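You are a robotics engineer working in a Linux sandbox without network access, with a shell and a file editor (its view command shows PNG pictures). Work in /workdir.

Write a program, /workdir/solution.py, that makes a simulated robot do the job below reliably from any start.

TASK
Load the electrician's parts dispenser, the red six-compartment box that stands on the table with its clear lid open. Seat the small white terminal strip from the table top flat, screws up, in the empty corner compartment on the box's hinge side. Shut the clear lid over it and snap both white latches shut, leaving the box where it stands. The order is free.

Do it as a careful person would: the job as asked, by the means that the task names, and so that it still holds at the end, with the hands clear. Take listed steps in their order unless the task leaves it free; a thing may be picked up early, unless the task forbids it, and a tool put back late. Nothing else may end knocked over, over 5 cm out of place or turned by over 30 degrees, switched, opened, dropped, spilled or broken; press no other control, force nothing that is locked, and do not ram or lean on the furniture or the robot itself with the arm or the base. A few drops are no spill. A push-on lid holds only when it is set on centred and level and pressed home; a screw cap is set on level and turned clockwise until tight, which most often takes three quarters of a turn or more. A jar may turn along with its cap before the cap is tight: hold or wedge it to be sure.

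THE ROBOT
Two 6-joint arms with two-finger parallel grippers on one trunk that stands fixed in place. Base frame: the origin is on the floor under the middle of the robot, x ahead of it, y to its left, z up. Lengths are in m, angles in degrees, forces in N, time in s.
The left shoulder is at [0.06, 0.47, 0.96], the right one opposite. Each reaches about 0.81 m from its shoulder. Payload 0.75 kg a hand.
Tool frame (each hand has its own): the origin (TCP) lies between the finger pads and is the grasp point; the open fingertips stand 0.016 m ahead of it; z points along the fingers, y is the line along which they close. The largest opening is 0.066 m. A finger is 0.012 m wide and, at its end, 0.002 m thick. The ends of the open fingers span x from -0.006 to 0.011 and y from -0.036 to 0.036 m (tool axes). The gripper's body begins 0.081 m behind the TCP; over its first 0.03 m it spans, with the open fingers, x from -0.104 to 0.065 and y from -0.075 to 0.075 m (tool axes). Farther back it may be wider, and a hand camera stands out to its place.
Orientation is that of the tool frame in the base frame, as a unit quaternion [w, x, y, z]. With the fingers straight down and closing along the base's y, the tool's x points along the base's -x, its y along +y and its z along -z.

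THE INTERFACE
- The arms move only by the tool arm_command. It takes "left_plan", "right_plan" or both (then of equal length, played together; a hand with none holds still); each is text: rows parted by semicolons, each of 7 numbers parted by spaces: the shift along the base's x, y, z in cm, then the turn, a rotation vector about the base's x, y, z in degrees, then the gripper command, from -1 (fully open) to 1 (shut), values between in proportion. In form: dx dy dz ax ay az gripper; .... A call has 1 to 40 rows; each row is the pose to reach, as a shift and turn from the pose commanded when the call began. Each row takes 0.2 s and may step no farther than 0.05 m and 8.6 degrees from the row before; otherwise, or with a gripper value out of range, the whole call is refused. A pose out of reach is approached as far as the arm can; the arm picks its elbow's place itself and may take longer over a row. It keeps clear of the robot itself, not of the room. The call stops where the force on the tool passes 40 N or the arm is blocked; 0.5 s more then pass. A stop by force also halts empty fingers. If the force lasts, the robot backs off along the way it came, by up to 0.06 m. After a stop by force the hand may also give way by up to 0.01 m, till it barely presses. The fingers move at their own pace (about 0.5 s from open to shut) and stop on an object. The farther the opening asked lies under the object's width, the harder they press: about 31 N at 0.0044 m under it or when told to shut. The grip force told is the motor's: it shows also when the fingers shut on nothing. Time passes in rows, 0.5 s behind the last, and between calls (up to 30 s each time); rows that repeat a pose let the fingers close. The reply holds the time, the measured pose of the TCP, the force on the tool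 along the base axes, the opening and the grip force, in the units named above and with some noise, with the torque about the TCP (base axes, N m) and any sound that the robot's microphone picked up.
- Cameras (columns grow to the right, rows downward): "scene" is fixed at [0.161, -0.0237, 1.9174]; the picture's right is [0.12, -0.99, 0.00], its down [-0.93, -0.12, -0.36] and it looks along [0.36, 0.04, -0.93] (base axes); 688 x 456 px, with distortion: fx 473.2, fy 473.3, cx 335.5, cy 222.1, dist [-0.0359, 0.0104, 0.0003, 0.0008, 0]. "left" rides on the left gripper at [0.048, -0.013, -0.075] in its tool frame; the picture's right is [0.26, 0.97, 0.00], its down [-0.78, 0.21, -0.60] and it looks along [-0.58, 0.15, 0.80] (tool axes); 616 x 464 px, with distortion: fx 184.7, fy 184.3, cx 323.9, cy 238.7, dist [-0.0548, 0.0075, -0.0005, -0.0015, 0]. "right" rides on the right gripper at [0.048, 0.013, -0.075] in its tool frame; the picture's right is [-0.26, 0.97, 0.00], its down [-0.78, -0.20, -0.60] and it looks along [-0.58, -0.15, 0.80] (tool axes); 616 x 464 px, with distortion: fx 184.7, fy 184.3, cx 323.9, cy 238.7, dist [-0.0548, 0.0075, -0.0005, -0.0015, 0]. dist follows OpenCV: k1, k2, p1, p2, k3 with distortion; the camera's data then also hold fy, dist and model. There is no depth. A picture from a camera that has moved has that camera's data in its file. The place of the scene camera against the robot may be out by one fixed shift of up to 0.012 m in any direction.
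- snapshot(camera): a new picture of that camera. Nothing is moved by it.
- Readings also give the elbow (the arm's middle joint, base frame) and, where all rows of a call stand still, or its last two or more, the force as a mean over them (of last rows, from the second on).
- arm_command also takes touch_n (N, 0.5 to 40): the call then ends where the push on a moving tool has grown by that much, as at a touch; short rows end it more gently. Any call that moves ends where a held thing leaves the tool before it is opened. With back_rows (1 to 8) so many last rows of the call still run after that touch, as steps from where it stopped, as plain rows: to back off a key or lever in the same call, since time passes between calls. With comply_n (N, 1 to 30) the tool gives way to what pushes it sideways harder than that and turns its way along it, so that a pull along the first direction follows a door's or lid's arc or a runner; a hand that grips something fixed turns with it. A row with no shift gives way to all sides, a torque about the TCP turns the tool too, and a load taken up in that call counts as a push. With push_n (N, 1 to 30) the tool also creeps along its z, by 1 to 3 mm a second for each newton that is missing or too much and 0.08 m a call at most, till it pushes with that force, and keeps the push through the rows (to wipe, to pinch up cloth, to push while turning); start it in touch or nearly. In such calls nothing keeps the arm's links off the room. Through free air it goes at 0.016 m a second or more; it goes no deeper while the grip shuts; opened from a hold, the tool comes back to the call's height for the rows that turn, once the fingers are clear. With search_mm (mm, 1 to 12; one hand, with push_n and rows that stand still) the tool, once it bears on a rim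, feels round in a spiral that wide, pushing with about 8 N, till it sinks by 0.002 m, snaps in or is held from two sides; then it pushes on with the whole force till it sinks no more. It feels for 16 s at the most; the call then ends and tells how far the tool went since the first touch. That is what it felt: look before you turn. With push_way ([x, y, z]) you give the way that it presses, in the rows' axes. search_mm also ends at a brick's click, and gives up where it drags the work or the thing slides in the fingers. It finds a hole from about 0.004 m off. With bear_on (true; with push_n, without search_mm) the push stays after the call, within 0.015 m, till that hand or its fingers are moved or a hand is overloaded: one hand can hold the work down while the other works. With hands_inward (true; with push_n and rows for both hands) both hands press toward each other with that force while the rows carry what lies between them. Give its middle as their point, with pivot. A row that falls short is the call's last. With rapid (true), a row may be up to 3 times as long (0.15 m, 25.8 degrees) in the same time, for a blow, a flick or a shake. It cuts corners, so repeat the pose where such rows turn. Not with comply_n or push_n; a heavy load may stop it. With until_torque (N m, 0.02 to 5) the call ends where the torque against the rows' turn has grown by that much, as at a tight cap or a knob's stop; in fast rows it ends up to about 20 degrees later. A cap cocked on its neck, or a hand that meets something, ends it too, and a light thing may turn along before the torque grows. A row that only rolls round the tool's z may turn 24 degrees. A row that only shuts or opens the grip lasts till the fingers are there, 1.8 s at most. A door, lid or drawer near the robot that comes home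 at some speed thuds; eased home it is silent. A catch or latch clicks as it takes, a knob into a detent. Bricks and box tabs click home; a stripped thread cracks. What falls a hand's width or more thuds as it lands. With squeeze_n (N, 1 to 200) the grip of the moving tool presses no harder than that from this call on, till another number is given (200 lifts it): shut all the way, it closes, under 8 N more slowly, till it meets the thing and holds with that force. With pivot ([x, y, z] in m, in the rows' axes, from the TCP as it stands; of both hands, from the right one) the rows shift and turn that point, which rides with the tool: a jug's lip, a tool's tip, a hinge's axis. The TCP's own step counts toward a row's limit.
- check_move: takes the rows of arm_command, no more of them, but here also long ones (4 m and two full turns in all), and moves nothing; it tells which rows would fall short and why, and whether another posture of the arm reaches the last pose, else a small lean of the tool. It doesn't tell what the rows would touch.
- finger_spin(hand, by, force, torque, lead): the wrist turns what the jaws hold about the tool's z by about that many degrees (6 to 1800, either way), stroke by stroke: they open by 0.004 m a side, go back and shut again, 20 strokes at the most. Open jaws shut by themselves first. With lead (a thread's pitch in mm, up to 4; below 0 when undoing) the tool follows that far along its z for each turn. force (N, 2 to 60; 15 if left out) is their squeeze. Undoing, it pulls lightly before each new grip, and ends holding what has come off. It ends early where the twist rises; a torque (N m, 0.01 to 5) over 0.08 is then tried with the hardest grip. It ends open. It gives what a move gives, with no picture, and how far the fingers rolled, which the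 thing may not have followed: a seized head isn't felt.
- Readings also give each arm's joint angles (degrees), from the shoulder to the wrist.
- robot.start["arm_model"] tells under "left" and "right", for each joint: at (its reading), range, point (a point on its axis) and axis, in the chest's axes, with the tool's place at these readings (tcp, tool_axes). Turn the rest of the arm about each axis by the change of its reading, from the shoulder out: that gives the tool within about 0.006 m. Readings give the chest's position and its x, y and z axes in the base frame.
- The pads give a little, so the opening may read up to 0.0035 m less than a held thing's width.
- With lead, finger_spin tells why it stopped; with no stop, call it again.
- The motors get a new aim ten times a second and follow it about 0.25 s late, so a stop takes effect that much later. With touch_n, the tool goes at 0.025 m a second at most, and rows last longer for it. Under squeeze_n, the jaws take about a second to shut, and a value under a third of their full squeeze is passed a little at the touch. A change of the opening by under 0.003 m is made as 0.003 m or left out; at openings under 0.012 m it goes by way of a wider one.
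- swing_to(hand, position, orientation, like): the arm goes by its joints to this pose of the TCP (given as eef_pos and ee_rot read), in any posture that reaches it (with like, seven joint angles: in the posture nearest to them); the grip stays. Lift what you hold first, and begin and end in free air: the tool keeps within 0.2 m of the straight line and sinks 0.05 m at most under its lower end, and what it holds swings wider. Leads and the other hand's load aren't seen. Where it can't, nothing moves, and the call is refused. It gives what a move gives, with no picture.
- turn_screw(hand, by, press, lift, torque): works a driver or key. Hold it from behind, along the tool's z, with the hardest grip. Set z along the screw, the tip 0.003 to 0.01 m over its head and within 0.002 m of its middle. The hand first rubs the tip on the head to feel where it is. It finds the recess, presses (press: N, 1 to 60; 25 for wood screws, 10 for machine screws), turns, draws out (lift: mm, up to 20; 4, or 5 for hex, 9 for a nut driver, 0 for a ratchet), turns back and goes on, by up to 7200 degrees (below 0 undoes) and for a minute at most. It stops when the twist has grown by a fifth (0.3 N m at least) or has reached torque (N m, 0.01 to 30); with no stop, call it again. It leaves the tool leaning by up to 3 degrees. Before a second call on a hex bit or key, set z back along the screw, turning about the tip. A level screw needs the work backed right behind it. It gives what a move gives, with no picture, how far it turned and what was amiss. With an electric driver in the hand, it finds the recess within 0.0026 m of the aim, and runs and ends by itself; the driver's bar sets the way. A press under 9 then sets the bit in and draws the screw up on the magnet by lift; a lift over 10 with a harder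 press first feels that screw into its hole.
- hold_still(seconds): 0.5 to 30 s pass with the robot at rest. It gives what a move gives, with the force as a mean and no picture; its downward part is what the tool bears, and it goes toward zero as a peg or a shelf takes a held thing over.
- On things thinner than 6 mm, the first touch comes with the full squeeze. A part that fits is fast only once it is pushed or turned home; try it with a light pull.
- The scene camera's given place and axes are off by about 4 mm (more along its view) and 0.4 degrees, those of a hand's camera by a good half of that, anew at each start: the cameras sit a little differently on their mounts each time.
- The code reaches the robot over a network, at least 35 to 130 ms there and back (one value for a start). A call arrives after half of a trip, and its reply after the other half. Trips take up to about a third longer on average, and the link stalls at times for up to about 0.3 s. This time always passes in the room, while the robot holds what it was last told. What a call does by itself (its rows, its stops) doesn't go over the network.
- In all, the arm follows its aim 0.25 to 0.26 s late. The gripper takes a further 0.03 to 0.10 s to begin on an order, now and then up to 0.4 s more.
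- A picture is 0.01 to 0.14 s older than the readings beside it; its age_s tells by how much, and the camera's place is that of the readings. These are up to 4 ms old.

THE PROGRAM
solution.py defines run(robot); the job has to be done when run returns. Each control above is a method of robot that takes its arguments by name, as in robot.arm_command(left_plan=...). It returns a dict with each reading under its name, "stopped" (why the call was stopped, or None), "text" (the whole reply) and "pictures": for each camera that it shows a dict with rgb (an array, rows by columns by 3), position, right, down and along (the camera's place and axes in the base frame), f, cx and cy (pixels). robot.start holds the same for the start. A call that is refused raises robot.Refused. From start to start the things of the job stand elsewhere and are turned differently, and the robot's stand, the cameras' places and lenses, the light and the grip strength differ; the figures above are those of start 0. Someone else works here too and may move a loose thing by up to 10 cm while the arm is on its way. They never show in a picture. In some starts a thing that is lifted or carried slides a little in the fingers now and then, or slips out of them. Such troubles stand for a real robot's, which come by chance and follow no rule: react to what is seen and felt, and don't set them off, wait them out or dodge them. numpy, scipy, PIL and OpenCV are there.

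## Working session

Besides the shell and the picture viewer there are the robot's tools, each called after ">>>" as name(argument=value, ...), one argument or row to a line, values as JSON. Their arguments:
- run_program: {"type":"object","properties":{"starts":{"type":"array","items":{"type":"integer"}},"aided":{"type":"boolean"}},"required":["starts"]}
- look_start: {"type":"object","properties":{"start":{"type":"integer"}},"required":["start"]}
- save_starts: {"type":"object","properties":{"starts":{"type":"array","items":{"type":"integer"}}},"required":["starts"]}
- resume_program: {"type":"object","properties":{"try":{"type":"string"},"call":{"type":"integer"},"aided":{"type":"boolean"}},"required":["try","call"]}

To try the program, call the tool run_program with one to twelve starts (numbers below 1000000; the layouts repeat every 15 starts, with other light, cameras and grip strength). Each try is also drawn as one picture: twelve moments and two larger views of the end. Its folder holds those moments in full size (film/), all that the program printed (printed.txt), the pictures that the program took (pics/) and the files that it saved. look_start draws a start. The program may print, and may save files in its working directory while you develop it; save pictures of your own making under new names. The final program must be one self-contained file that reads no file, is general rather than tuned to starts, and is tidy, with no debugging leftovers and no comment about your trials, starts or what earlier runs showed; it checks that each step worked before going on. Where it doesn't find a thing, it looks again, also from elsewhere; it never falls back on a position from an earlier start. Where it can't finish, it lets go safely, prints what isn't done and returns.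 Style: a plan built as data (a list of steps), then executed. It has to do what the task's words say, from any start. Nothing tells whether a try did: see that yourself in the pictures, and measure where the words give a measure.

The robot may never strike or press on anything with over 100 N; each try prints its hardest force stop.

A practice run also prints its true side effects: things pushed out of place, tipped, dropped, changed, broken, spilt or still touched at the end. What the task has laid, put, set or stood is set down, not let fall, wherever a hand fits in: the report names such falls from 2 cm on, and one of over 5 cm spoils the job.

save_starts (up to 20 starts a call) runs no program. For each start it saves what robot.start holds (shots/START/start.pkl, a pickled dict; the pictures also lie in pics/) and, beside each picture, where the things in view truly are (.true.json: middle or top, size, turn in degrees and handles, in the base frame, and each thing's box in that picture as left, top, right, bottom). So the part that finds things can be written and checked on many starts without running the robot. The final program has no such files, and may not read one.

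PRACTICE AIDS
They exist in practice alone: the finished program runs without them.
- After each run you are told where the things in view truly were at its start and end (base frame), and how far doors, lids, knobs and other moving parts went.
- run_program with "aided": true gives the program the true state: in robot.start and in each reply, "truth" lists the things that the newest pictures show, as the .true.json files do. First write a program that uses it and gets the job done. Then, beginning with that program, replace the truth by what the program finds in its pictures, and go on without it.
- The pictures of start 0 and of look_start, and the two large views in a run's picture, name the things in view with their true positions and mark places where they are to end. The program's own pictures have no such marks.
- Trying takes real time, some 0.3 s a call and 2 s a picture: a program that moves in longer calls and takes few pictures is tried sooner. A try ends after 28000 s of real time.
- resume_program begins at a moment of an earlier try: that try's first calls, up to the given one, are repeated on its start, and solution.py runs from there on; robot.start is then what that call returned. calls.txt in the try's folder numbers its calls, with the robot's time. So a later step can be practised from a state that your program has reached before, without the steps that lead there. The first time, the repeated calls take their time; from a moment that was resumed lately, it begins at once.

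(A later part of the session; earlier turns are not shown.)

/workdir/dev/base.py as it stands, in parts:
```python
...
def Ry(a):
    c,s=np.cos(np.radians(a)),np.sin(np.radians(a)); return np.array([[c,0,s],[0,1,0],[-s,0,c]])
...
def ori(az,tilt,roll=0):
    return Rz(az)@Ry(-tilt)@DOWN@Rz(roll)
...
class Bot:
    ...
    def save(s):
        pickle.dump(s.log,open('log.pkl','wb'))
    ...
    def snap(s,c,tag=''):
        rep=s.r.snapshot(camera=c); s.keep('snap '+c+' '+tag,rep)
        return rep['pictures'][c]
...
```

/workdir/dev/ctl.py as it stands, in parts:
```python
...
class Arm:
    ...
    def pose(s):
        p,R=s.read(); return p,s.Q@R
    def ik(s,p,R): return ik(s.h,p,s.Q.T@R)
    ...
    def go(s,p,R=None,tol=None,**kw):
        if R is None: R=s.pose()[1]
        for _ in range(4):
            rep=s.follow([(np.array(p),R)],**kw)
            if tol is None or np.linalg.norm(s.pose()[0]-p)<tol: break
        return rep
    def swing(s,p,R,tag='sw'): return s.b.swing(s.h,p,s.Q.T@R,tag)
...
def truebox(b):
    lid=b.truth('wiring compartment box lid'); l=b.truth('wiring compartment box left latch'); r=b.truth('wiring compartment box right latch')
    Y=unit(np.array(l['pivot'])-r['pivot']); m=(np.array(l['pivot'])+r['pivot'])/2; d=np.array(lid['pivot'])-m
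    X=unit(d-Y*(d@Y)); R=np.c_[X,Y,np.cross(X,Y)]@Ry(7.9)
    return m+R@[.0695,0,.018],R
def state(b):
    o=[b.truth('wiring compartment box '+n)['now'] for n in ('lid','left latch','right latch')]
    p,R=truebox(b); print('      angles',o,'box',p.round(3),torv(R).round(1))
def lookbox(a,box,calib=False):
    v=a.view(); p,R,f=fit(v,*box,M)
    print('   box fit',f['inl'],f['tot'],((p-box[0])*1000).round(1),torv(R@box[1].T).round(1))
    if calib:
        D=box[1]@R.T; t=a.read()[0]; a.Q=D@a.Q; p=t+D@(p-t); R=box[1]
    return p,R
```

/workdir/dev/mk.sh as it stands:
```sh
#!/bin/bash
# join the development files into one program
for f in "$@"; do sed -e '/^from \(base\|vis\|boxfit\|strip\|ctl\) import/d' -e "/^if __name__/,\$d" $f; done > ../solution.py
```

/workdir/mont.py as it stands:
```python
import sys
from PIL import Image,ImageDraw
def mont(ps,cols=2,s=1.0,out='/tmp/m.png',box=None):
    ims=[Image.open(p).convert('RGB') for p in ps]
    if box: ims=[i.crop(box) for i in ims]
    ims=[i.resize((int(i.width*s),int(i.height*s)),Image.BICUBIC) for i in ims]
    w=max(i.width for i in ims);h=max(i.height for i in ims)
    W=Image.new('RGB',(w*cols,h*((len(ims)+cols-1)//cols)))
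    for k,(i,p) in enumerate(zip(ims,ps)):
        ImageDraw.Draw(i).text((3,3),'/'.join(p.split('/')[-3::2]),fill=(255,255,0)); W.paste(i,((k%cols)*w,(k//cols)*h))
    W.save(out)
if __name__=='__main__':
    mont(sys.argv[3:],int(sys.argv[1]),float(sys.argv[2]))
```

```bash
cd /workdir/dev; tail -4 ../runs/007_start0/calls.txt; cat > e6.py <<'E'
def gw(w): return float(np.clip(1-2*w/.066,-1,1))
TIP=np.array([.002,0,.016])
def run(robot):
    b=Bot(robot); a=Arm(b,'left'); b.grip['left']=1
    try:
        box=truebox(b); state(b)
        pB,RB=box
        Rt=ori(-5,35,90)
        a.swing(pB+[-.12,.062,.10],RB@Rt)
        pB,RB=box=lookbox(a,box,True)
        for y in (.062,-.062):
            def at(ang,v,u): 
                tip=pB+RB@(np.array([-.0705,y,-.018])+Ry(-ang)@[v,0,u]); R=RB@Rt; return tip-R@TIP,R
            p,R=at(45,-.002,.027); a.go(p+[-.025,0,.04],R,tag='pre',tol=.002); pB,RB=box=lookbox(a,box)
            a.go(*at(45,-.002,.034),tag='near',step=.005); b.snap('left'); state(b)
            for ang in (45,38,30,22,15,10,5,0,-5,-10):
                a.go(*at(ang,-.002,.025),tag='a%d'%ang,step=.003,learn=False); state(b)
            b.snap('left')
            p,R=a.pose(); a.go(p+[-.01,0,.05],tag='up'); state(b); b.snap('left')
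    finally: b.save()
E
./mk.sh base.py vis.py boxfit.py ctl.py e6.py; python3 -c "
from base import *
print(ik('left',np.array([.46,.18,1.02]),ori(-5,35,90)),ik('left',np.array([.46,.06,.96]),ori(-5,35,90)),ori(-5,35,90))"
```

```text
14 18.7 s arm_command
15 18.8 s snapshot
16 20.0 s arm_command
17 20.0 s snapshot
[ 44.4051   9.1388  92.9987 -27.2269  52.734  -38.7556] [ 54.4466  29.4039  73.7581 -31.4444  56.6574 -27.673 ] [[ 0.0872  0.816   0.5714]
 [ 0.9962 -0.0714 -0.05  ]
 [-0.      0.5736 -0.8192]]
```

>>> resume_program(
  try="runs/007_start0",
  call=16,
  aided=true,
)

```text
start 0: the program ran to its end; ended at 53 s after 36 calls; force stops 0; side effects: none; picture: runs/008_start0/film.png
truly, at the start (base frame, m): terminal strip middle [0.432, -0.13, 0.887], turned -64.0 degrees; empty corner of the wiring compartment box top [0.616, 0.059, 0.888], turned -90.0 degrees; wiring compartment box lid middle [0.67, 0.124, 0.995], turned to 91.9 degrees (shut 0.0, open 92.0); wiring compartment box left latch middle [0.498, 0.185, 0.928], turned to 45.5 degrees (shut 0.0, open 80.0); wiring compartment box right latch middle [0.499, 0.061, 0.928], turned to 45.3 degrees (shut 0.0, open 80.0); voltage pen switch middle [0.498, 0.322, 0.903], slid to 0.0 (shut 0.0, open 0.01); voltage pen middle [0.51, 0.281, 0.889], turned -74.0 degrees; cartridge fuse middle [0.548, 0.126, 0.899], turned -87.0 degrees; wire connector middle [0.553, 0.055, 0.9], turned -97.0 degrees; wiring compartment box middle [0.583, 0.124, 0.908], turned -90.0 degrees; cartridge fuse middle [0.617, 0.186, 0.892], turned -88.0 degrees; wire connector middle [0.617, 0.12, 0.893], turned -86.0 degrees
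truly, at the end (base frame, m): terminal strip middle [0.432, -0.13, 0.887], turned -64.0 degrees; empty corner of the wiring compartment box top [0.634, 0.052, 0.884], turned -95.0 degrees; wiring compartment box lid middle [0.604, 0.12, 0.925], turned to -0.0 degrees (shut 0.0, open 92.0); wiring compartment box left latch middle [0.522, 0.189, 0.901], turned to 80.0 degrees (shut 0.0, open 80.0); wiring compartment box right latch middle [0.513, 0.065, 0.912], turned to 47.1 degrees (shut 0.0, open 80.0); wire connector middle [0.57, 0.054, 0.89], turned -102.0 degrees; cartridge fuse middle [0.571, 0.126, 0.889], turned -92.0 degrees; wiring compartment box middle [0.605, 0.12, 0.901], turned -95.0 degrees; wire connector middle [0.64, 0.113, 0.89], turned -91.0 degrees; cartridge fuse middle [0.646, 0.179, 0.889], turned -93.0 degrees; voltage pen middle [0.509, 0.276, 0.889], turned -73.0 degrees; socket parts drawer middle [0.574, 0.157, 0.749], slid to 0.0 (shut 0.0, open 0.372); voltage pen switch middle [0.496, 0.317, 0.903], slid to 0.0 (shut 0.0, open 0.01); cross-line laser switch middle [0.835, 0.128, 0.975], slid to 0.0 (shut 0.0, open 0.024); cross-line laser middle [0.85, 0.12, 0.925], turned -90.0 degrees; insulating tape middle [0.84, -0.06, 0.889], turned -90.0 degrees
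truly, parts that move: wiring compartment box lid turns from 0 (shut) to 92 (open) degrees: 91.9 at the start, -0 to 91.9 on the way, -0 at the end; wiring compartment box left latch turns from 0 (shut) to 80 (open) degrees: 45.5 at the start, 45.5 to 80 on the way, 80 at the end; wiring compartment box right latch turns from 0 (shut) to 80 (open) degrees: 45.3 at the start, 45.3 to 50.7 on the way, 47.1 at the end; voltage pen switch slides from 0 (shut) to 10 (open) mm: 0 at the start, 0 to 0 on the way, 0 at the end; socket parts drawer slides from 0 (shut) to 372 (open) mm: 0 at the start, 0 to 0 on the way, 0 at the end; cross-line laser switch slides from 0 (shut) to 24 (open) mm: 0 at the start, 0 to 0 on the way, 0 at the end; pipe bender lever turns from 0 (shut) to 100 (open) degrees: 0 at the start, 0 to 0 on the way, 0 at the end; last length of the pipe in the bender turns from 0 (shut) to 30 (open) degrees: 0 at the start, 0 to 0 on the way, 0 at the end
0  
      angles [-0.0, 80.0, 45.4] box [0.604 0.121 0.927] [ 0.2  4.7 -4.6]
15 a-5 l 35.6 err [-0.7  0.7 -2.2] [ 0.3  0.3 -0. ] F [-12.6, 9.0, -0.5] w 0.0  
      angles [0.0, 80.0, 45.7] box [0.603 0.12  0.923] [ 0.1  1.4 -5.1]
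16 a-10 l 36.5 err [1.  0.9 1.3] [ 0.  -0.3  0.5] F [-12.2, 9.0, -0.5] w 0.0  
      angles [-0.0, 80.0, 46.8] box [0.605 0.12  0.922] [ 0.   0.2 -5.1]
18 up l 37.8 err [-0.6 -0.2 -0. ] [-0.1 -0.1 -0. ] F [0.4, 0.8, -6.9] w 0.0  
      angles [-0.0, 80.0, 46.8] box [0.605 0.12  0.922] [ 0.   0.2 -5.1]
20 pre l 39.8 err [0.1 1.2 1. ] [-0.1 -0.2  0.2] F [-9.5, 16.1, -2.5] w 0.0  
   box fit 33 153 [ 7.3  5.8 14.1] [ 2.  -5.6 -2.1]
22 near l 42.7 err [-0.4  1.8 -4.8] [0.6 0.3 0.6] F [1.2, -3.9, 4.9] w 0.0  
      angles [-0.0, 80.0, 46.8] box [0.605 0.12  0.922] [ 0.   0.2 -5.1]
24 a45 l 43.9 err [ 0.4 -3.1  3. ] [-0.4  0.   0. ] F [-11.4, 14.5, 0.0] w 0.0  
      angles [-0.0, 80.0, 46.8] box [0.605 0.12  0.922] [ 0.   0.2 -5.1]
25 a38 l 44.9 err [-0.5 -1.6 -2.2] [-0.1  0.2 -0.5] F [1.5, -6.0, 4.6] w 0.0  
      angles [-0.0, 80.0, 47.9] box [0.605 0.12  0.922] [ 0.   0.2 -5.1]
26 a30 l 45.9 err [ 0.6 -1.   4.5] [-0.2  0.  -0.1] F [-10.7, 13.5, -1.3] w 0.0  
      angles [-0.0, 80.0, 48.2] box [0.605 0.12  0.922] [ 0.   0.2 -5.1]
27 a22 l 46.9 err [ 1.9 -0.8  3. ] [-0.4 -0.2  0.4] F [-12.4, 14.5, -1.3] w 0.0  
      angles [-0.0, 80.0, 48.2] box [0.605 0.12  0.922] [ 0.   0.2 -5.1]
28 a15 l 47.6 err [-0.3 -0.9  0.7] [-0.1  0.  -0.4] F [-11.7, 13.3, 1.6] w 0.0  
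      angles [-0.0, 80.0, 50.7] box [0.605 0.12  0.922] [ 0.   0.2 -4.6]
29 a10 l 48.4 err [ 0.5 -0.6  2.6] [-0.2  0.   0.3] F [-12.3, 14.7, -1.0] w 0.0  
      angles [-0.0, 80.0, 47.3] box [0.605 0.12  0.922] [ 0.   0.3 -4.6]
30 a5 l 49.1 err [ 1.7 -1.3  1.8] [-0.5 -0.4  0. ] F [-5.5, 5.4, 4.0] w 0.0  
      angles [-0.0, 80.0, 47.1] box [0.606 0.119 0.922] [ 0.   0.2 -5.1]
31 a0 l 49.9 err [1.1 0.1 2.9] [-0.1 -0.1  0.1] F [-12.0, 15.3, -0.6] w 0.0  
      angles [-0.0, 80.0, 47.1] box [0.606 0.119 0.922] [ 0.   0.2 -5.1]
32 a-5 l 50.7 err [ 2.  -2.2  2.5] [-0.5  0.  -0.2] F [-12.8, 14.3, -0.7] w 0.0  
      angles [-0.0, 80.0, 47.1] box [0.606 0.119 0.922] [ 0.   0.2 -5.1]
33 a-10 l 51.7 err [-0.8 -1.9 -0.9] [-0.3  0.2 -0.4] F [2.4, -4.4, 4.1] w 0.0  
      angles [-0.0, 80.0, 47.1] box [0.606 0.119 0.922] [ 0.   0.2 -5.1]
35 up l 52.9 err [ 0.9 -1.4 -0.8] [-0.   0.1 -0.2] F [1.5, -0.5, -7.5] w 0.0  
      angles [-0.0, 80.0, 47.1] box [0.606 0.119 0.922] [ 0.   0.2 -5.1]
```

```bash
cd /workdir; head -26 runs/008_start0/printed.txt | cut -c1-150; P=runs/008_start0/pics; python3 mont.py 2 1.2 $(ls $P/*left.png | tail -9 | head -4)
```

```text
      angles [-0.0, 45.5, 45.3] box [0.582 0.12  0.927] [3.2 0.  0. ]
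1 sw l t 22.8 [0.4607, 0.1847, 1.0088] lag [ -0.8   2.7 -18.7] F [-3.0, 3.8, -5.1] w 0.0 q [ 44.7  11.5  91.1 -28.3  56.8 -39.9]  
   box fit 63 232 [ -3.9  -2.4 -20.3] [-0.3  0.4 -0.6]
3 pre l 24.5 err [ 1.3 -1.2  0.7] [-0.2  0.1  0.1] F [1.1, -1.1, 6.0] w 0.0  
   box fit 38 232 [3.7 2.8 3.2] [-0.2  1.4  1. ]
5 near l 27.2 err [ 0.6 -2.5  3.5] [-0.6 -0.6 -0.3] F [-12.5, 9.3, 1.7] w 0.0  
      angles [-0.0, 47.2, 45.3] box [0.583 0.119 0.927] [3.2 0.  0. ]
7 a45 l 28.6 err [-0.  -1.8  0.5] [-0.2  0.  -0. ] F [-10.7, 9.8, -0.4] w 0.0  ['heard: click']
      angles [-0.0, 79.9, 45.3] box [0.591 0.118 0.927] [ 2.8  1.4 -1.8]
8 a38 l 29.6 err [-0.2 -0.7 -0.5] [-0.2  0.1  0.1] F [-11.1, 8.6, -1.5] w 0.0  
      angles [-0.0, 79.9, 45.3] box [0.592 0.117 0.927] [ 2.8  1.4 -2.3]
9 a30 l 30.6 err [ 0.1 -1.5  1.3] [ 0.   0.1 -0.1] F [-11.1, 9.1, -0.8] w 0.0  
      angles [-0.0, 79.9, 45.3] box [0.595 0.12  0.927] [ 0.5  4.1 -2.3]
10 a22 l 31.6 err [-0.6 -0.5  0.7] [-0.1  0.3 -0.1] F [-12.0, 7.6, 0.5] w 0.0  
      angles [-0.0, 79.9, 45.3] box [0.597 0.121 0.928] [ 0.1  5.1 -2.8]
11 a15 l 32.5 err [ 1.2 -1.   1.5] [ 0.  -0.3 -0.2] F [-11.1, 8.4, 1.4] w 0.0  
      angles [-0.0, 79.9, 45.3] box [0.6   0.121 0.927] [ 0.2  4.7 -3.7]
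12 a10 l 33.3 err [ 0.4 -1.1  0.8] [-0.5 -0.2  0.1] F [-12.2, 9.3, 0.4] w 0.0  
      angles [-0.0, 80.0, 45.3] box [0.601 0.12  0.927] [ 0.2  4.7 -4.1]
13 a5 l 34.0 err [ 0.1 -0.6  0.3] [ 0.   0.1 -0.1] F [-12.6, 9.5, -2.1] w 0.0  
      angles [-0.0, 80.0, 45.3] box [0.602 0.121 0.927] [ 0.2  4.7 -4.1]
14 a0 l 34.8 err [1.2 0.3 0.6] [0.1 0.2 0. ] F [-11.3, 10.4, -1.4] w 0.0  
      angles [-0.0, 80.0, 45.4] box [0.604 0.121 0.927] [ 0.2  4.7 -4.6]
15 a-5 l 35.6 err [-0.7  0.7 -2.2] [ 0.3  0.3 -0. ] F [-12.6, 9.0, -0.5] w 0.0  
      angles [0.0, 80.0, 45.7] box [0.603 0.12  0.923] [ 0.1  1.4 -5.1]
16 a-10 l 36.5 err [1.  0.9 1.3] [ 0.  -0.3  0.5] F [-12.2, 9.0, -0.5] w 0.0  
```

View /tmp/m.png

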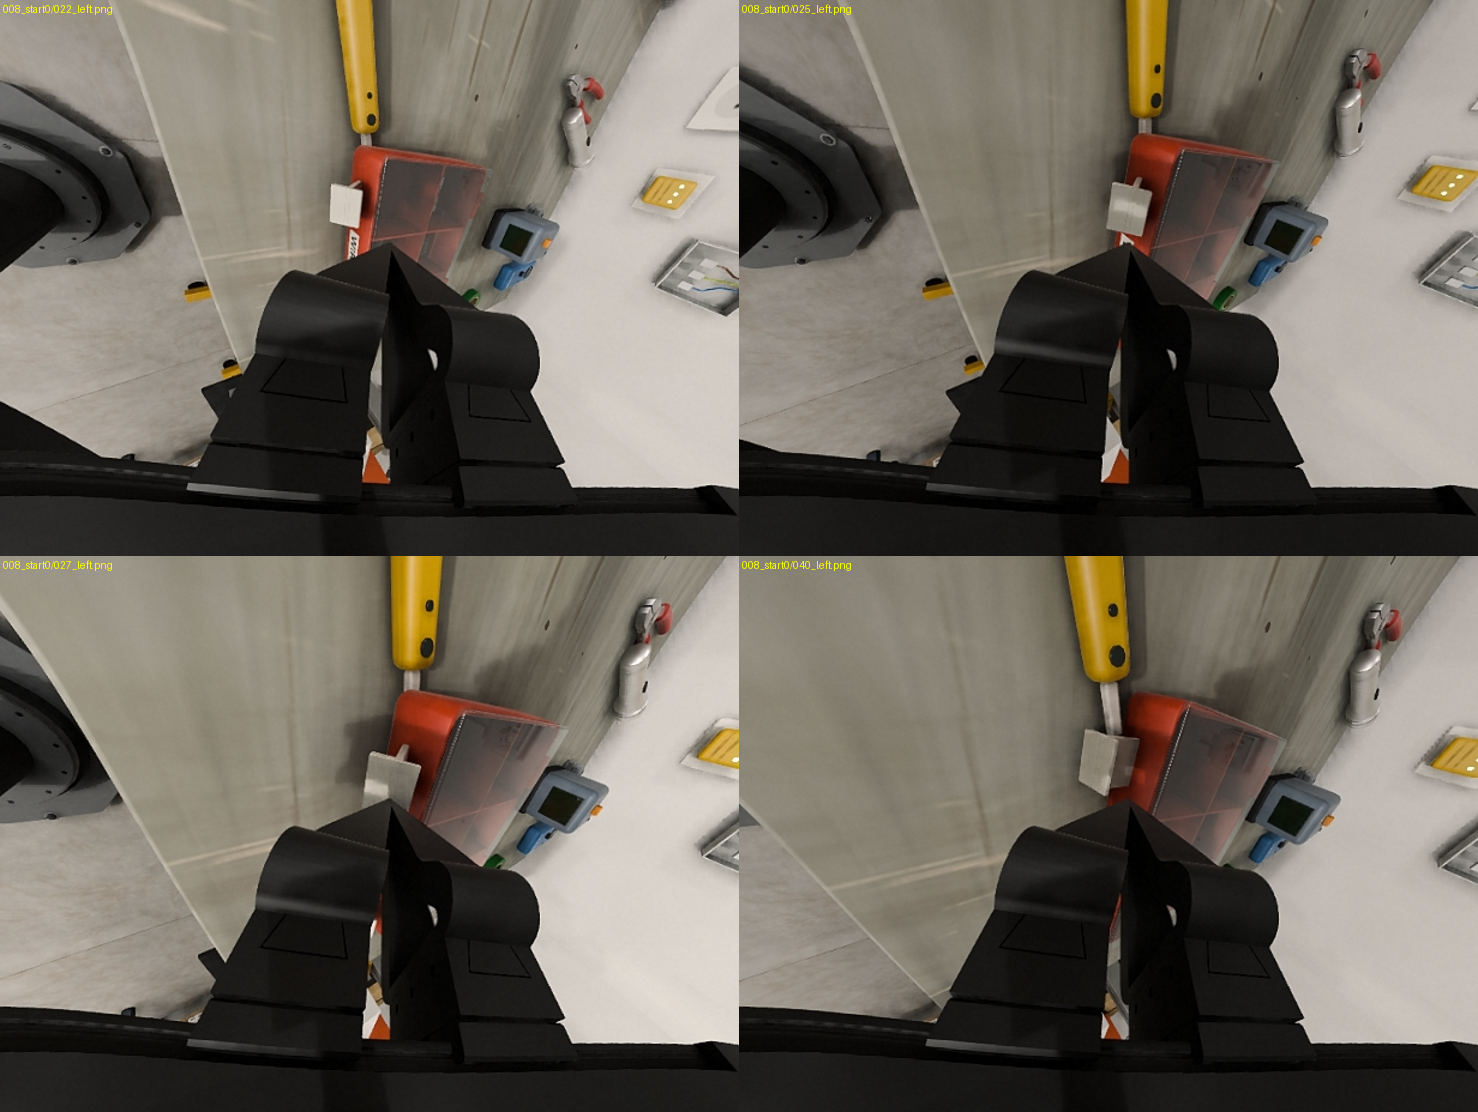

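```bash
cd /workdir/dev; cat > e7.py <<'E'
def run(robot):
    b=Bot(robot); a=Arm(b,'left'); b.grip['left']=1
    try:
        box=truebox(b); state(b)
        pB,RB=box
        Rt=ori(-8,35,180)
        a.swing(pB+[-.12,.02,.11],Rt); b.snap('left')
        for y in (.062,-.062):
            a.go(pB+[-.125,y,.04],Rt); b.snap('left')
            a.go(pB+[-.125,y,.015],Rt); b.snap('left')
            a.go(pB+[-.125,y,.04],Rt)
        a.go(pB+[-.08,0,.06],Rt); b.snap('left')
    finally: b.save()
E
./mk.sh base.py vis.py boxfit.py ctl.py e7.py
```

```text
(no output)
```

>>> resume_program(
  try="runs/007_start0",
  call=16,
  aided=true,
)

```text
start 0: the program ran to its end; ended at 32 s after 14 calls; force stops 0; side effects: none; picture: runs/009_start0/film.png
truly, at the start (base frame, m): terminal strip middle [0.432, -0.13, 0.887], turned -64.0 degrees; empty corner of the wiring compartment box top [0.616, 0.059, 0.888], turned -90.0 degrees; wiring compartment box lid middle [0.67, 0.124, 0.995], turned to 91.9 degrees (shut 0.0, open 92.0); wiring compartment box left latch middle [0.498, 0.185, 0.928], turned to 45.5 degrees (shut 0.0, open 80.0); wiring compartment box right latch middle [0.499, 0.061, 0.928], turned to 45.3 degrees (shut 0.0, open 80.0); voltage pen switch middle [0.498, 0.322, 0.903], slid to 0.0 (shut 0.0, open 0.01); voltage pen middle [0.51, 0.281, 0.889], turned -74.0 degrees; cartridge fuse middle [0.548, 0.126, 0.899], turned -87.0 degrees; wire connector middle [0.553, 0.055, 0.9], turned -97.0 degrees; wiring compartment box middle [0.583, 0.124, 0.908], turned -90.0 degrees; cartridge fuse middle [0.617, 0.186, 0.892], turned -88.0 degrees; wire connector middle [0.617, 0.12, 0.893], turned -86.0 degrees
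truly, at the end (base frame, m): terminal strip middle [0.432, -0.13, 0.887], turned -64.0 degrees; empty corner of the wiring compartment box top [0.615, 0.057, 0.886], turned -90.0 degrees; wiring compartment box lid middle [0.58, 0.12, 0.931], turned to -0.0 degrees (shut 0.0, open 92.0); wiring compartment box left latch middle [0.494, 0.182, 0.922], turned to 45.5 degrees (shut 0.0, open 80.0); wiring compartment box right latch middle [0.494, 0.058, 0.915], turned to 45.3 degrees (shut 0.0, open 80.0); cartridge fuse middle [0.547, 0.124, 0.895], turned -87.0 degrees; wiring compartment box middle [0.581, 0.121, 0.907], turned -90.0 degrees; wire connector middle [0.551, 0.053, 0.892], turned -97.0 degrees; wire connector middle [0.616, 0.118, 0.895], turned -86.0 degrees; cartridge fuse middle [0.617, 0.185, 0.898], turned -88.0 degrees; voltage pen middle [0.51, 0.28, 0.892], turned -74.0 degrees; voltage pen switch middle [0.499, 0.321, 0.908], slid to 0.0 (shut 0.0, open 0.01); socket parts drawer middle [0.574, 0.157, 0.749], slid to 0.0 (shut 0.0, open 0.372); cross-line laser switch middle [0.835, 0.128, 0.975], slid to 0.0 (shut 0.0, open 0.024); cross-line laser middle [0.85, 0.12, 0.925], turned -90.0 degrees; insulating tape middle [0.84, -0.06, 0.889], turned -90.0 degrees
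truly, parts that move: wiring compartment box lid turns from 0 (shut) to 92 (open) degrees: 91.9 at the start, -0 to 91.9 on the way, -0 at the end; wiring compartment box left latch turns from 0 (shut) to 80 (open) degrees: 45.5 at the start, 45.5 to 45.5 on the way, 45.5 at the end; wiring compartment box right latch turns from 0 (shut) to 80 (open) degrees: 45.3 at the start, 45.3 to 45.3 on the way, 45.3 at the end; voltage pen switch slides from 0 (shut) to 10 (open) mm: 0 at the start, 0 to 0 on the way, 0 at the end; socket parts drawer slides from 0 (shut) to 372 (open) mm: 0 at the start, 0 to 0 on the way, 0 at the end; pipe bender lever turns from 0 (shut) to 100 (open) degrees: 0 at the start, 0 to 0 on the way, 0 at the end; last length of the pipe in the bender turns from 0 (shut) to 30 (open) degrees: 0 at the start, 0 to 0 on the way, 0 at the end; cross-line laser switch slides from 0 (shut) to 24 (open) mm: 0 at the start, 0 to 0 on the way, 0 at the end
      angles [-0.0, 45.5, 45.3] box [0.582 0.12  0.927] [3.2 0.  0. ]
1 sw l t 22.8 [0.4595, 0.1432, 1.0289] lag [-2.   3.2 -8.6] F [-10.6, 12.2, -3.3] w 0.0 q [  47.3   13.7   84.5  -25.4   57.3 -131. ]  
3  l 24.2 err [ 0.2 -0.2  1.1] [-0.3  0.3 -0.2] F [10.6, -12.3, -0.3] w 0.0  
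5  l 25.2 err [ 0.7 -0.6  1.3] [-0.6 -0.1  0.2] F [1.0, -0.3, 6.8] w 0.0  
7  l 26.3 err [-0.2 -1.7  0.8] [-0.3 -0.1 -0.2] F [2.2, 0.3, -8.6] w 0.0  
8  l 28.2 err [-1.3  0.9 -1.7] [-0.1  0.1  0.7] F [-9.6, 15.0, -2.5] w 0.0  
10  l 29.5 err [-0.2 -0.6 -1.2] [ 0.3 -0.   0.2] F [1.1, -2.2, 6.4] w 0.0  
12  l 30.5 err [-0.5 -0.4 -0.8] [0.  0.2 0.3] F [0.6, -0.4, -7.1] w 0.0  
13  l 31.8 err [-0.7  0.  -2.7] [ 0.1  0.3 -0. ] F [13.6, -14.6, 0.6] w 0.0
```

```bash
cd /workdir; P=runs/009_start0/pics; python3 mont.py 3 0.85 $(ls $P/*left.png | tail -6)
```

```text
(no output)
```

View /tmp/m.png

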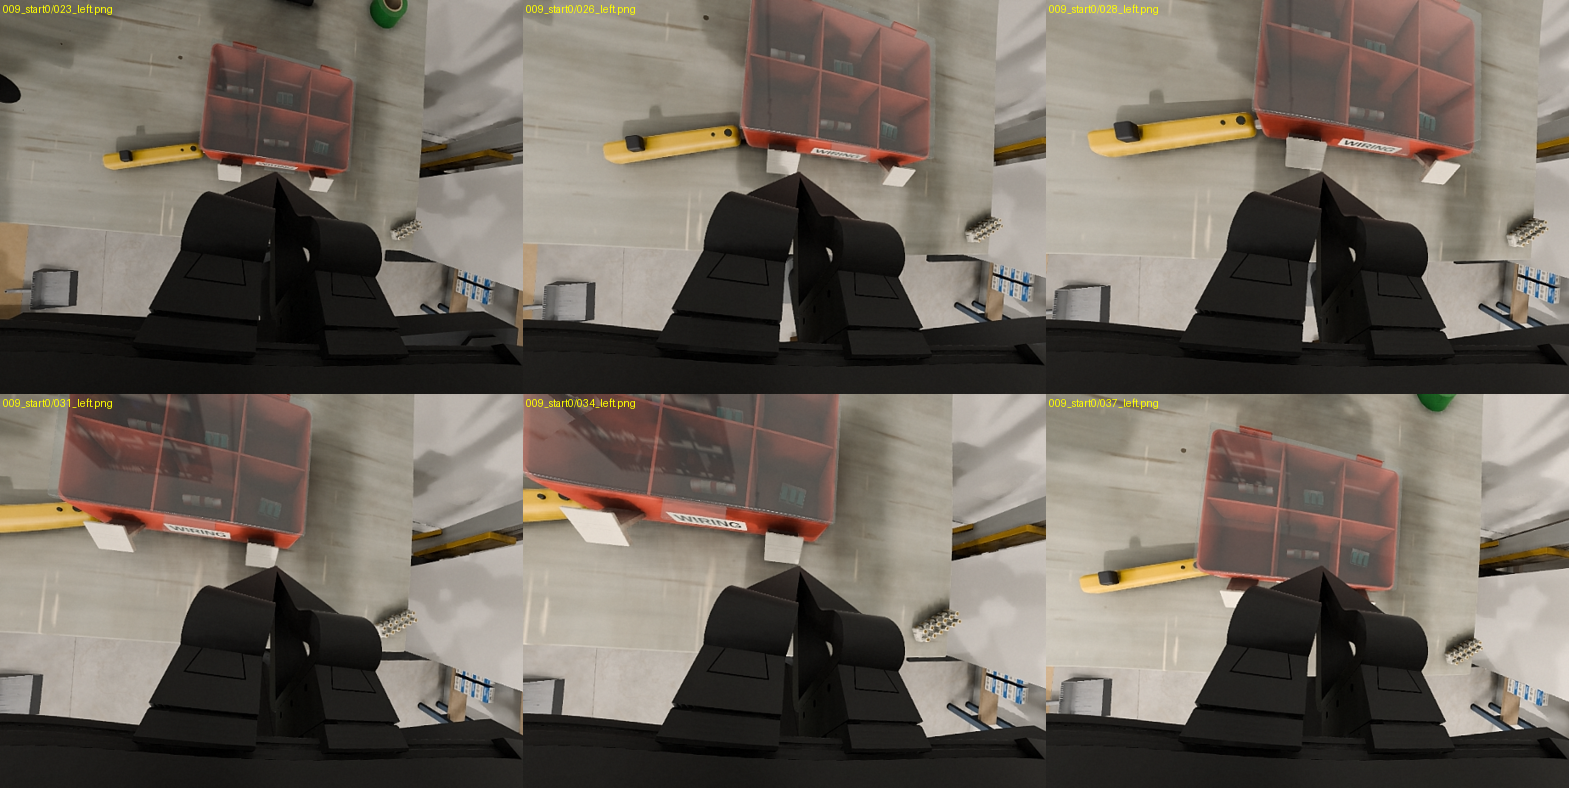

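```bash
cd /workdir; ls; ls dev runs; cat dev/base.py; cat dev/vis.py
```

```text
crop.py
dev
mont.py
pics
runs
shots
solution.py
start0
summ.py
dev:
an1.py
an2.py
an3.py
an4.py
an5.py
base.py
boxfit.py
ctl.py
e1.py
e2.py
e3.py
e4.py
e5.py
e6.py
e7.py
mk.sh
vis.py

runs:
002_start0
003_start0
004_start0
005_start0
006_start0
007_start0
008_start0
009_start0
import numpy as np, pickle, time
import cv2
from scipy.spatial.transform import Rotation as Rot
np.set_printoptions(precision=4,suppress=True,linewidth=160)
def unit(v):
    v=np.asarray(v,float); return v/np.linalg.norm(v)
def rv(v): return Rot.from_rotvec(np.radians(v)).as_matrix()
def torv(R): return np.degrees(Rot.from_matrix(R).as_rotvec())
def q2R(q): return Rot.from_quat([q[1],q[2],q[3],q[0]]).as_matrix()
def R2q(R): return np.roll(Rot.from_matrix(R).as_quat(),1)
def Ry(a):
    c,s=np.cos(np.radians(a)),np.sin(np.radians(a)); return np.array([[c,0,s],[0,1,0],[-s,0,c]])
def Rz(a):
    c,s=np.cos(np.radians(a)),np.sin(np.radians(a)); return np.array([[c,-s,0],[s,c,0],[0,0,1]])
def Rx(a):
    c,s=np.cos(np.radians(a)),np.sin(np.radians(a)); return np.array([[1,0,0],[0,c,-s],[0,s,c]])
DOWN=np.diag([-1.,1.,-1.])
def ori(az,tilt,roll=0):
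    return Rz(az)@Ry(-tilt)@DOWN@Rz(roll)
SG={'left':-1,'right':1}
L1,L2,L3,OFF=np.hypot(.3,.06),.3,.1997,np.degrees(np.arctan(.2))
def sh(h): return np.array([.06,-.47*SG[h],.96])
def fk(h,q):
    s=SG[h]; A=Rz(s*q[0]); F=A@Ry(q[1]+q[2]); R=F@Rz(s*q[3])@Ry(q[4])@Rz(s*q[5])
    return sh(h)+L1*(A@Ry(q[1]+OFF))[:,2]+L2*F[:,2]+L3*R[:,2],R
def ik(h,p,R,flip=False):
    s=SG[h]; w=p-L3*R[:,2]-sh(h); d=np.linalg.norm(w)
    if d>L1+L2: return None
    a=np.degrees(np.arctan2(w[1],w[0])); el=np.degrees(np.arctan2(np.hypot(w[0],w[1]),w[2]))
    up=el-np.degrees(np.arccos((L1*L1+d*d-L2*L2)/(2*L1*d))); fo=el+np.degrees(np.arccos((L2*L2+d*d-L1*L1)/(2*L2*d)))
    M=(Rz(a)@Ry(fo)).T@R; k=-1 if flip else 1
    b=k*np.degrees(np.arccos(np.clip(M[2,2],-1,1)))
    return np.array([s*a,up-OFF,fo-up+OFF,s*np.degrees(np.arctan2(k*M[1,2],k*M[0,2])),b,s*np.degrees(np.arctan2(k*M[2,1],-k*M[2,0]))])
class Bot:
    def __init__(s,robot):
        s.r=robot; s.last=robot.start; s.grip={'left':-1,'right':-1}; s.log=[]; s.n=0
        s.cmd={h:s.pose(h) for h in SG}
        s.keep('start',robot.start)
    def keep(s,tag,rep,**ex):
        if 'left_eef_pos' in rep: s.last=rep
        d=dict(rep); d['cmd']=dict(s.cmd); d['read']={k:v for k,v in s.last.items() if k!='pictures'}; d.update(ex)
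        s.log.append((tag,d))
    def save(s):
        pickle.dump(s.log,open('log.pkl','wb'))
    def pose(s,h): return np.array(s.last[h+'_eef_pos']),q2R(s.last[h+'_ee_rot'])
    def q(s,h): return np.delete(s.last[h+'_joint angles'],2)
    def rows(s,dp,dr,g,step=0.03,astep=7,hold=0):
        n=max(1,int(np.ceil(max(np.linalg.norm(dp)/step,np.linalg.norm(dr)/astep))))
        f=[(i+1)/n for i in range(n)]+[1]*hold
        return ';'.join(' '.join('%.3f'%x for x in [*(dp*100*t),*(dr*t),g]) for t in f)
    def shift(s,h,dp,dr=(0,0,0),g=None,step=0.03,hold=0,tag='',**kw):
        if g is not None: s.grip[h]=g
        dp=np.array(dp,float); dr=np.array(dr,float)
        rep=s.r.arm_command(**{h+'_plan':s.rows(dp,dr,s.grip[h],step,hold=hold)},**kw)
        s.cmd[h]=(s.cmd[h][0]+dp,rv(dr)@s.cmd[h][1])
        s.keep(tag,rep,hand=h); s.show(h,tag); return rep
    def to(s,h,p,R=None,**kw):
        p0,R0=s.cmd[h]
        if R is None: R=R0
        return s.shift(h,np.array(p)-p0,torv(R@R0.T),**kw)
    def go(s,h,p,R=None,**kw):
        p0,R0=s.pose(h)
        if R is None: R=R0
        return s.shift(h,np.array(p)-p0,torv(R@R0.T),**kw)
    def swing(s,h,p,R,tag=''):
        q=ik(h,np.array(p),R)
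        rep=s.r.swing_to(hand=h,position=[float(x) for x in p],orientation=[float(x) for x in R2q(R)],like=[float(x) for x in np.insert(q,2,0)])
        s.cmd[h]=(np.array(p),R); s.keep(tag,rep,hand=h); s.show(h,tag); return rep
    def show(s,h,tag=''):
        r=s.last
        ex=[l for l in r['text'].split('\n') if not l.startswith(('time_s','left_','right_','chest','left joints','right joints'))]
        print(len(s.log)-1,tag,h[0],'t',r['time_s'],r[h+'_eef_pos'],'lag',np.round((s.pose(h)[0]-s.cmd[h][0])*1000,1),'F',r[h+'_contact_force'],'w',r[h+'_gripper_width'],'q',s.q(h),r['stopped'] or '',ex or '')
    def snap(s,c,tag=''):
        rep=s.r.snapshot(camera=c); s.keep('snap '+c+' '+tag,rep)
        return rep['pictures'][c]
    def truth(s,name):
        for tag,d in s.log[::-1]:
            for x in d.get('truth') or []:
                if x['name']==name: return x
from base import *
from scipy.ndimage import map_coordinates, gaussian_filter
class View:
    def __init__(s,pic):
        s.rgb=np.asarray(pic['rgb']); s.h,s.w=s.rgb.shape[:2]
        s.c=np.array(pic['position'],float)
        u,_,vt=np.linalg.svd(np.array([pic['right'],pic['down'],pic['along']],float).T); s.R=u@vt
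        s.f=np.array([pic['f'],pic.get('fy',pic['f'])]); s.pp=np.array([pic['cx'],pic['cy']]); s.d=np.array(pic.get('dist',np.zeros(5)),float)
        s.red=s.rgb[...,0].astype(np.float32)-s.rgb[...,1]
    def project(s,P):
        Q=(np.asarray(P)-s.c)@s.R; z=np.maximum(Q[...,2],1e-3)
        x,y=np.clip(Q[...,0]/z,-3,3),np.clip(Q[...,1]/z,-3,3); r=x*x+y*y; k1,k2,p1,p2,k3=s.d
        return np.stack([x*k+2*p1*x*y+p2*(r+2*x*x),y*k+p1*(r+2*y*y)+2*p2*x*y],-1)*s.f+s.pp
    def rays(s,uv):
        K=np.array([[s.f[0],0,s.pp[0]],[0,s.f[1],s.pp[1]],[0,0,1]])
        n=cv2.undistortPointsIter(np.asarray(uv,float).reshape(-1,1,2),K,s.d,None,None,(3,30,1e-6)).reshape(-1,2)
        return np.c_[n,np.ones(len(n))]@s.R.T
    def on_plane(s,uv,z):
        d=s.rays(uv); return s.c+d*((z-s.c[2])/d[:,2])[:,None]
def sample(img,uv): return map_coordinates(img,[uv[...,1],uv[...,0]],order=1,mode='nearest')
def logs(run):
    return pickle.load(open(glob.glob(f'/workdir/runs/{run:03d}_*')[0]+'/log.pkl','rb'))
import glob
def draw(v,P,img=None,col=(0,255,0),S=2):
    if img is None: img=cv2.resize(v.rgb,None,fx=S,fy=S,interpolation=cv2.INTER_CUBIC)
    for p in v.project(P):
        cv2.circle(img,(int((p[0]+.5)*S*4),int((p[1]+.5)*S*4)),3,col,-1,cv2.LINE_AA,2)
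    return img
def savemont(ims,cols,out='/tmp/m.png'):
    h=max(i.shape[0] for i in ims); w=max(i.shape[1] for i in ims)
    W=np.zeros((h*((len(ims)+cols-1)//cols),w*cols,3),np.uint8)
    for k,i in enumerate(ims): W[k//cols*h:k//cols*h+i.shape[0],k%cols*w:k%cols*w+i.shape[1]]=i
    cv2.imwrite(out,W[...,::-1])
```

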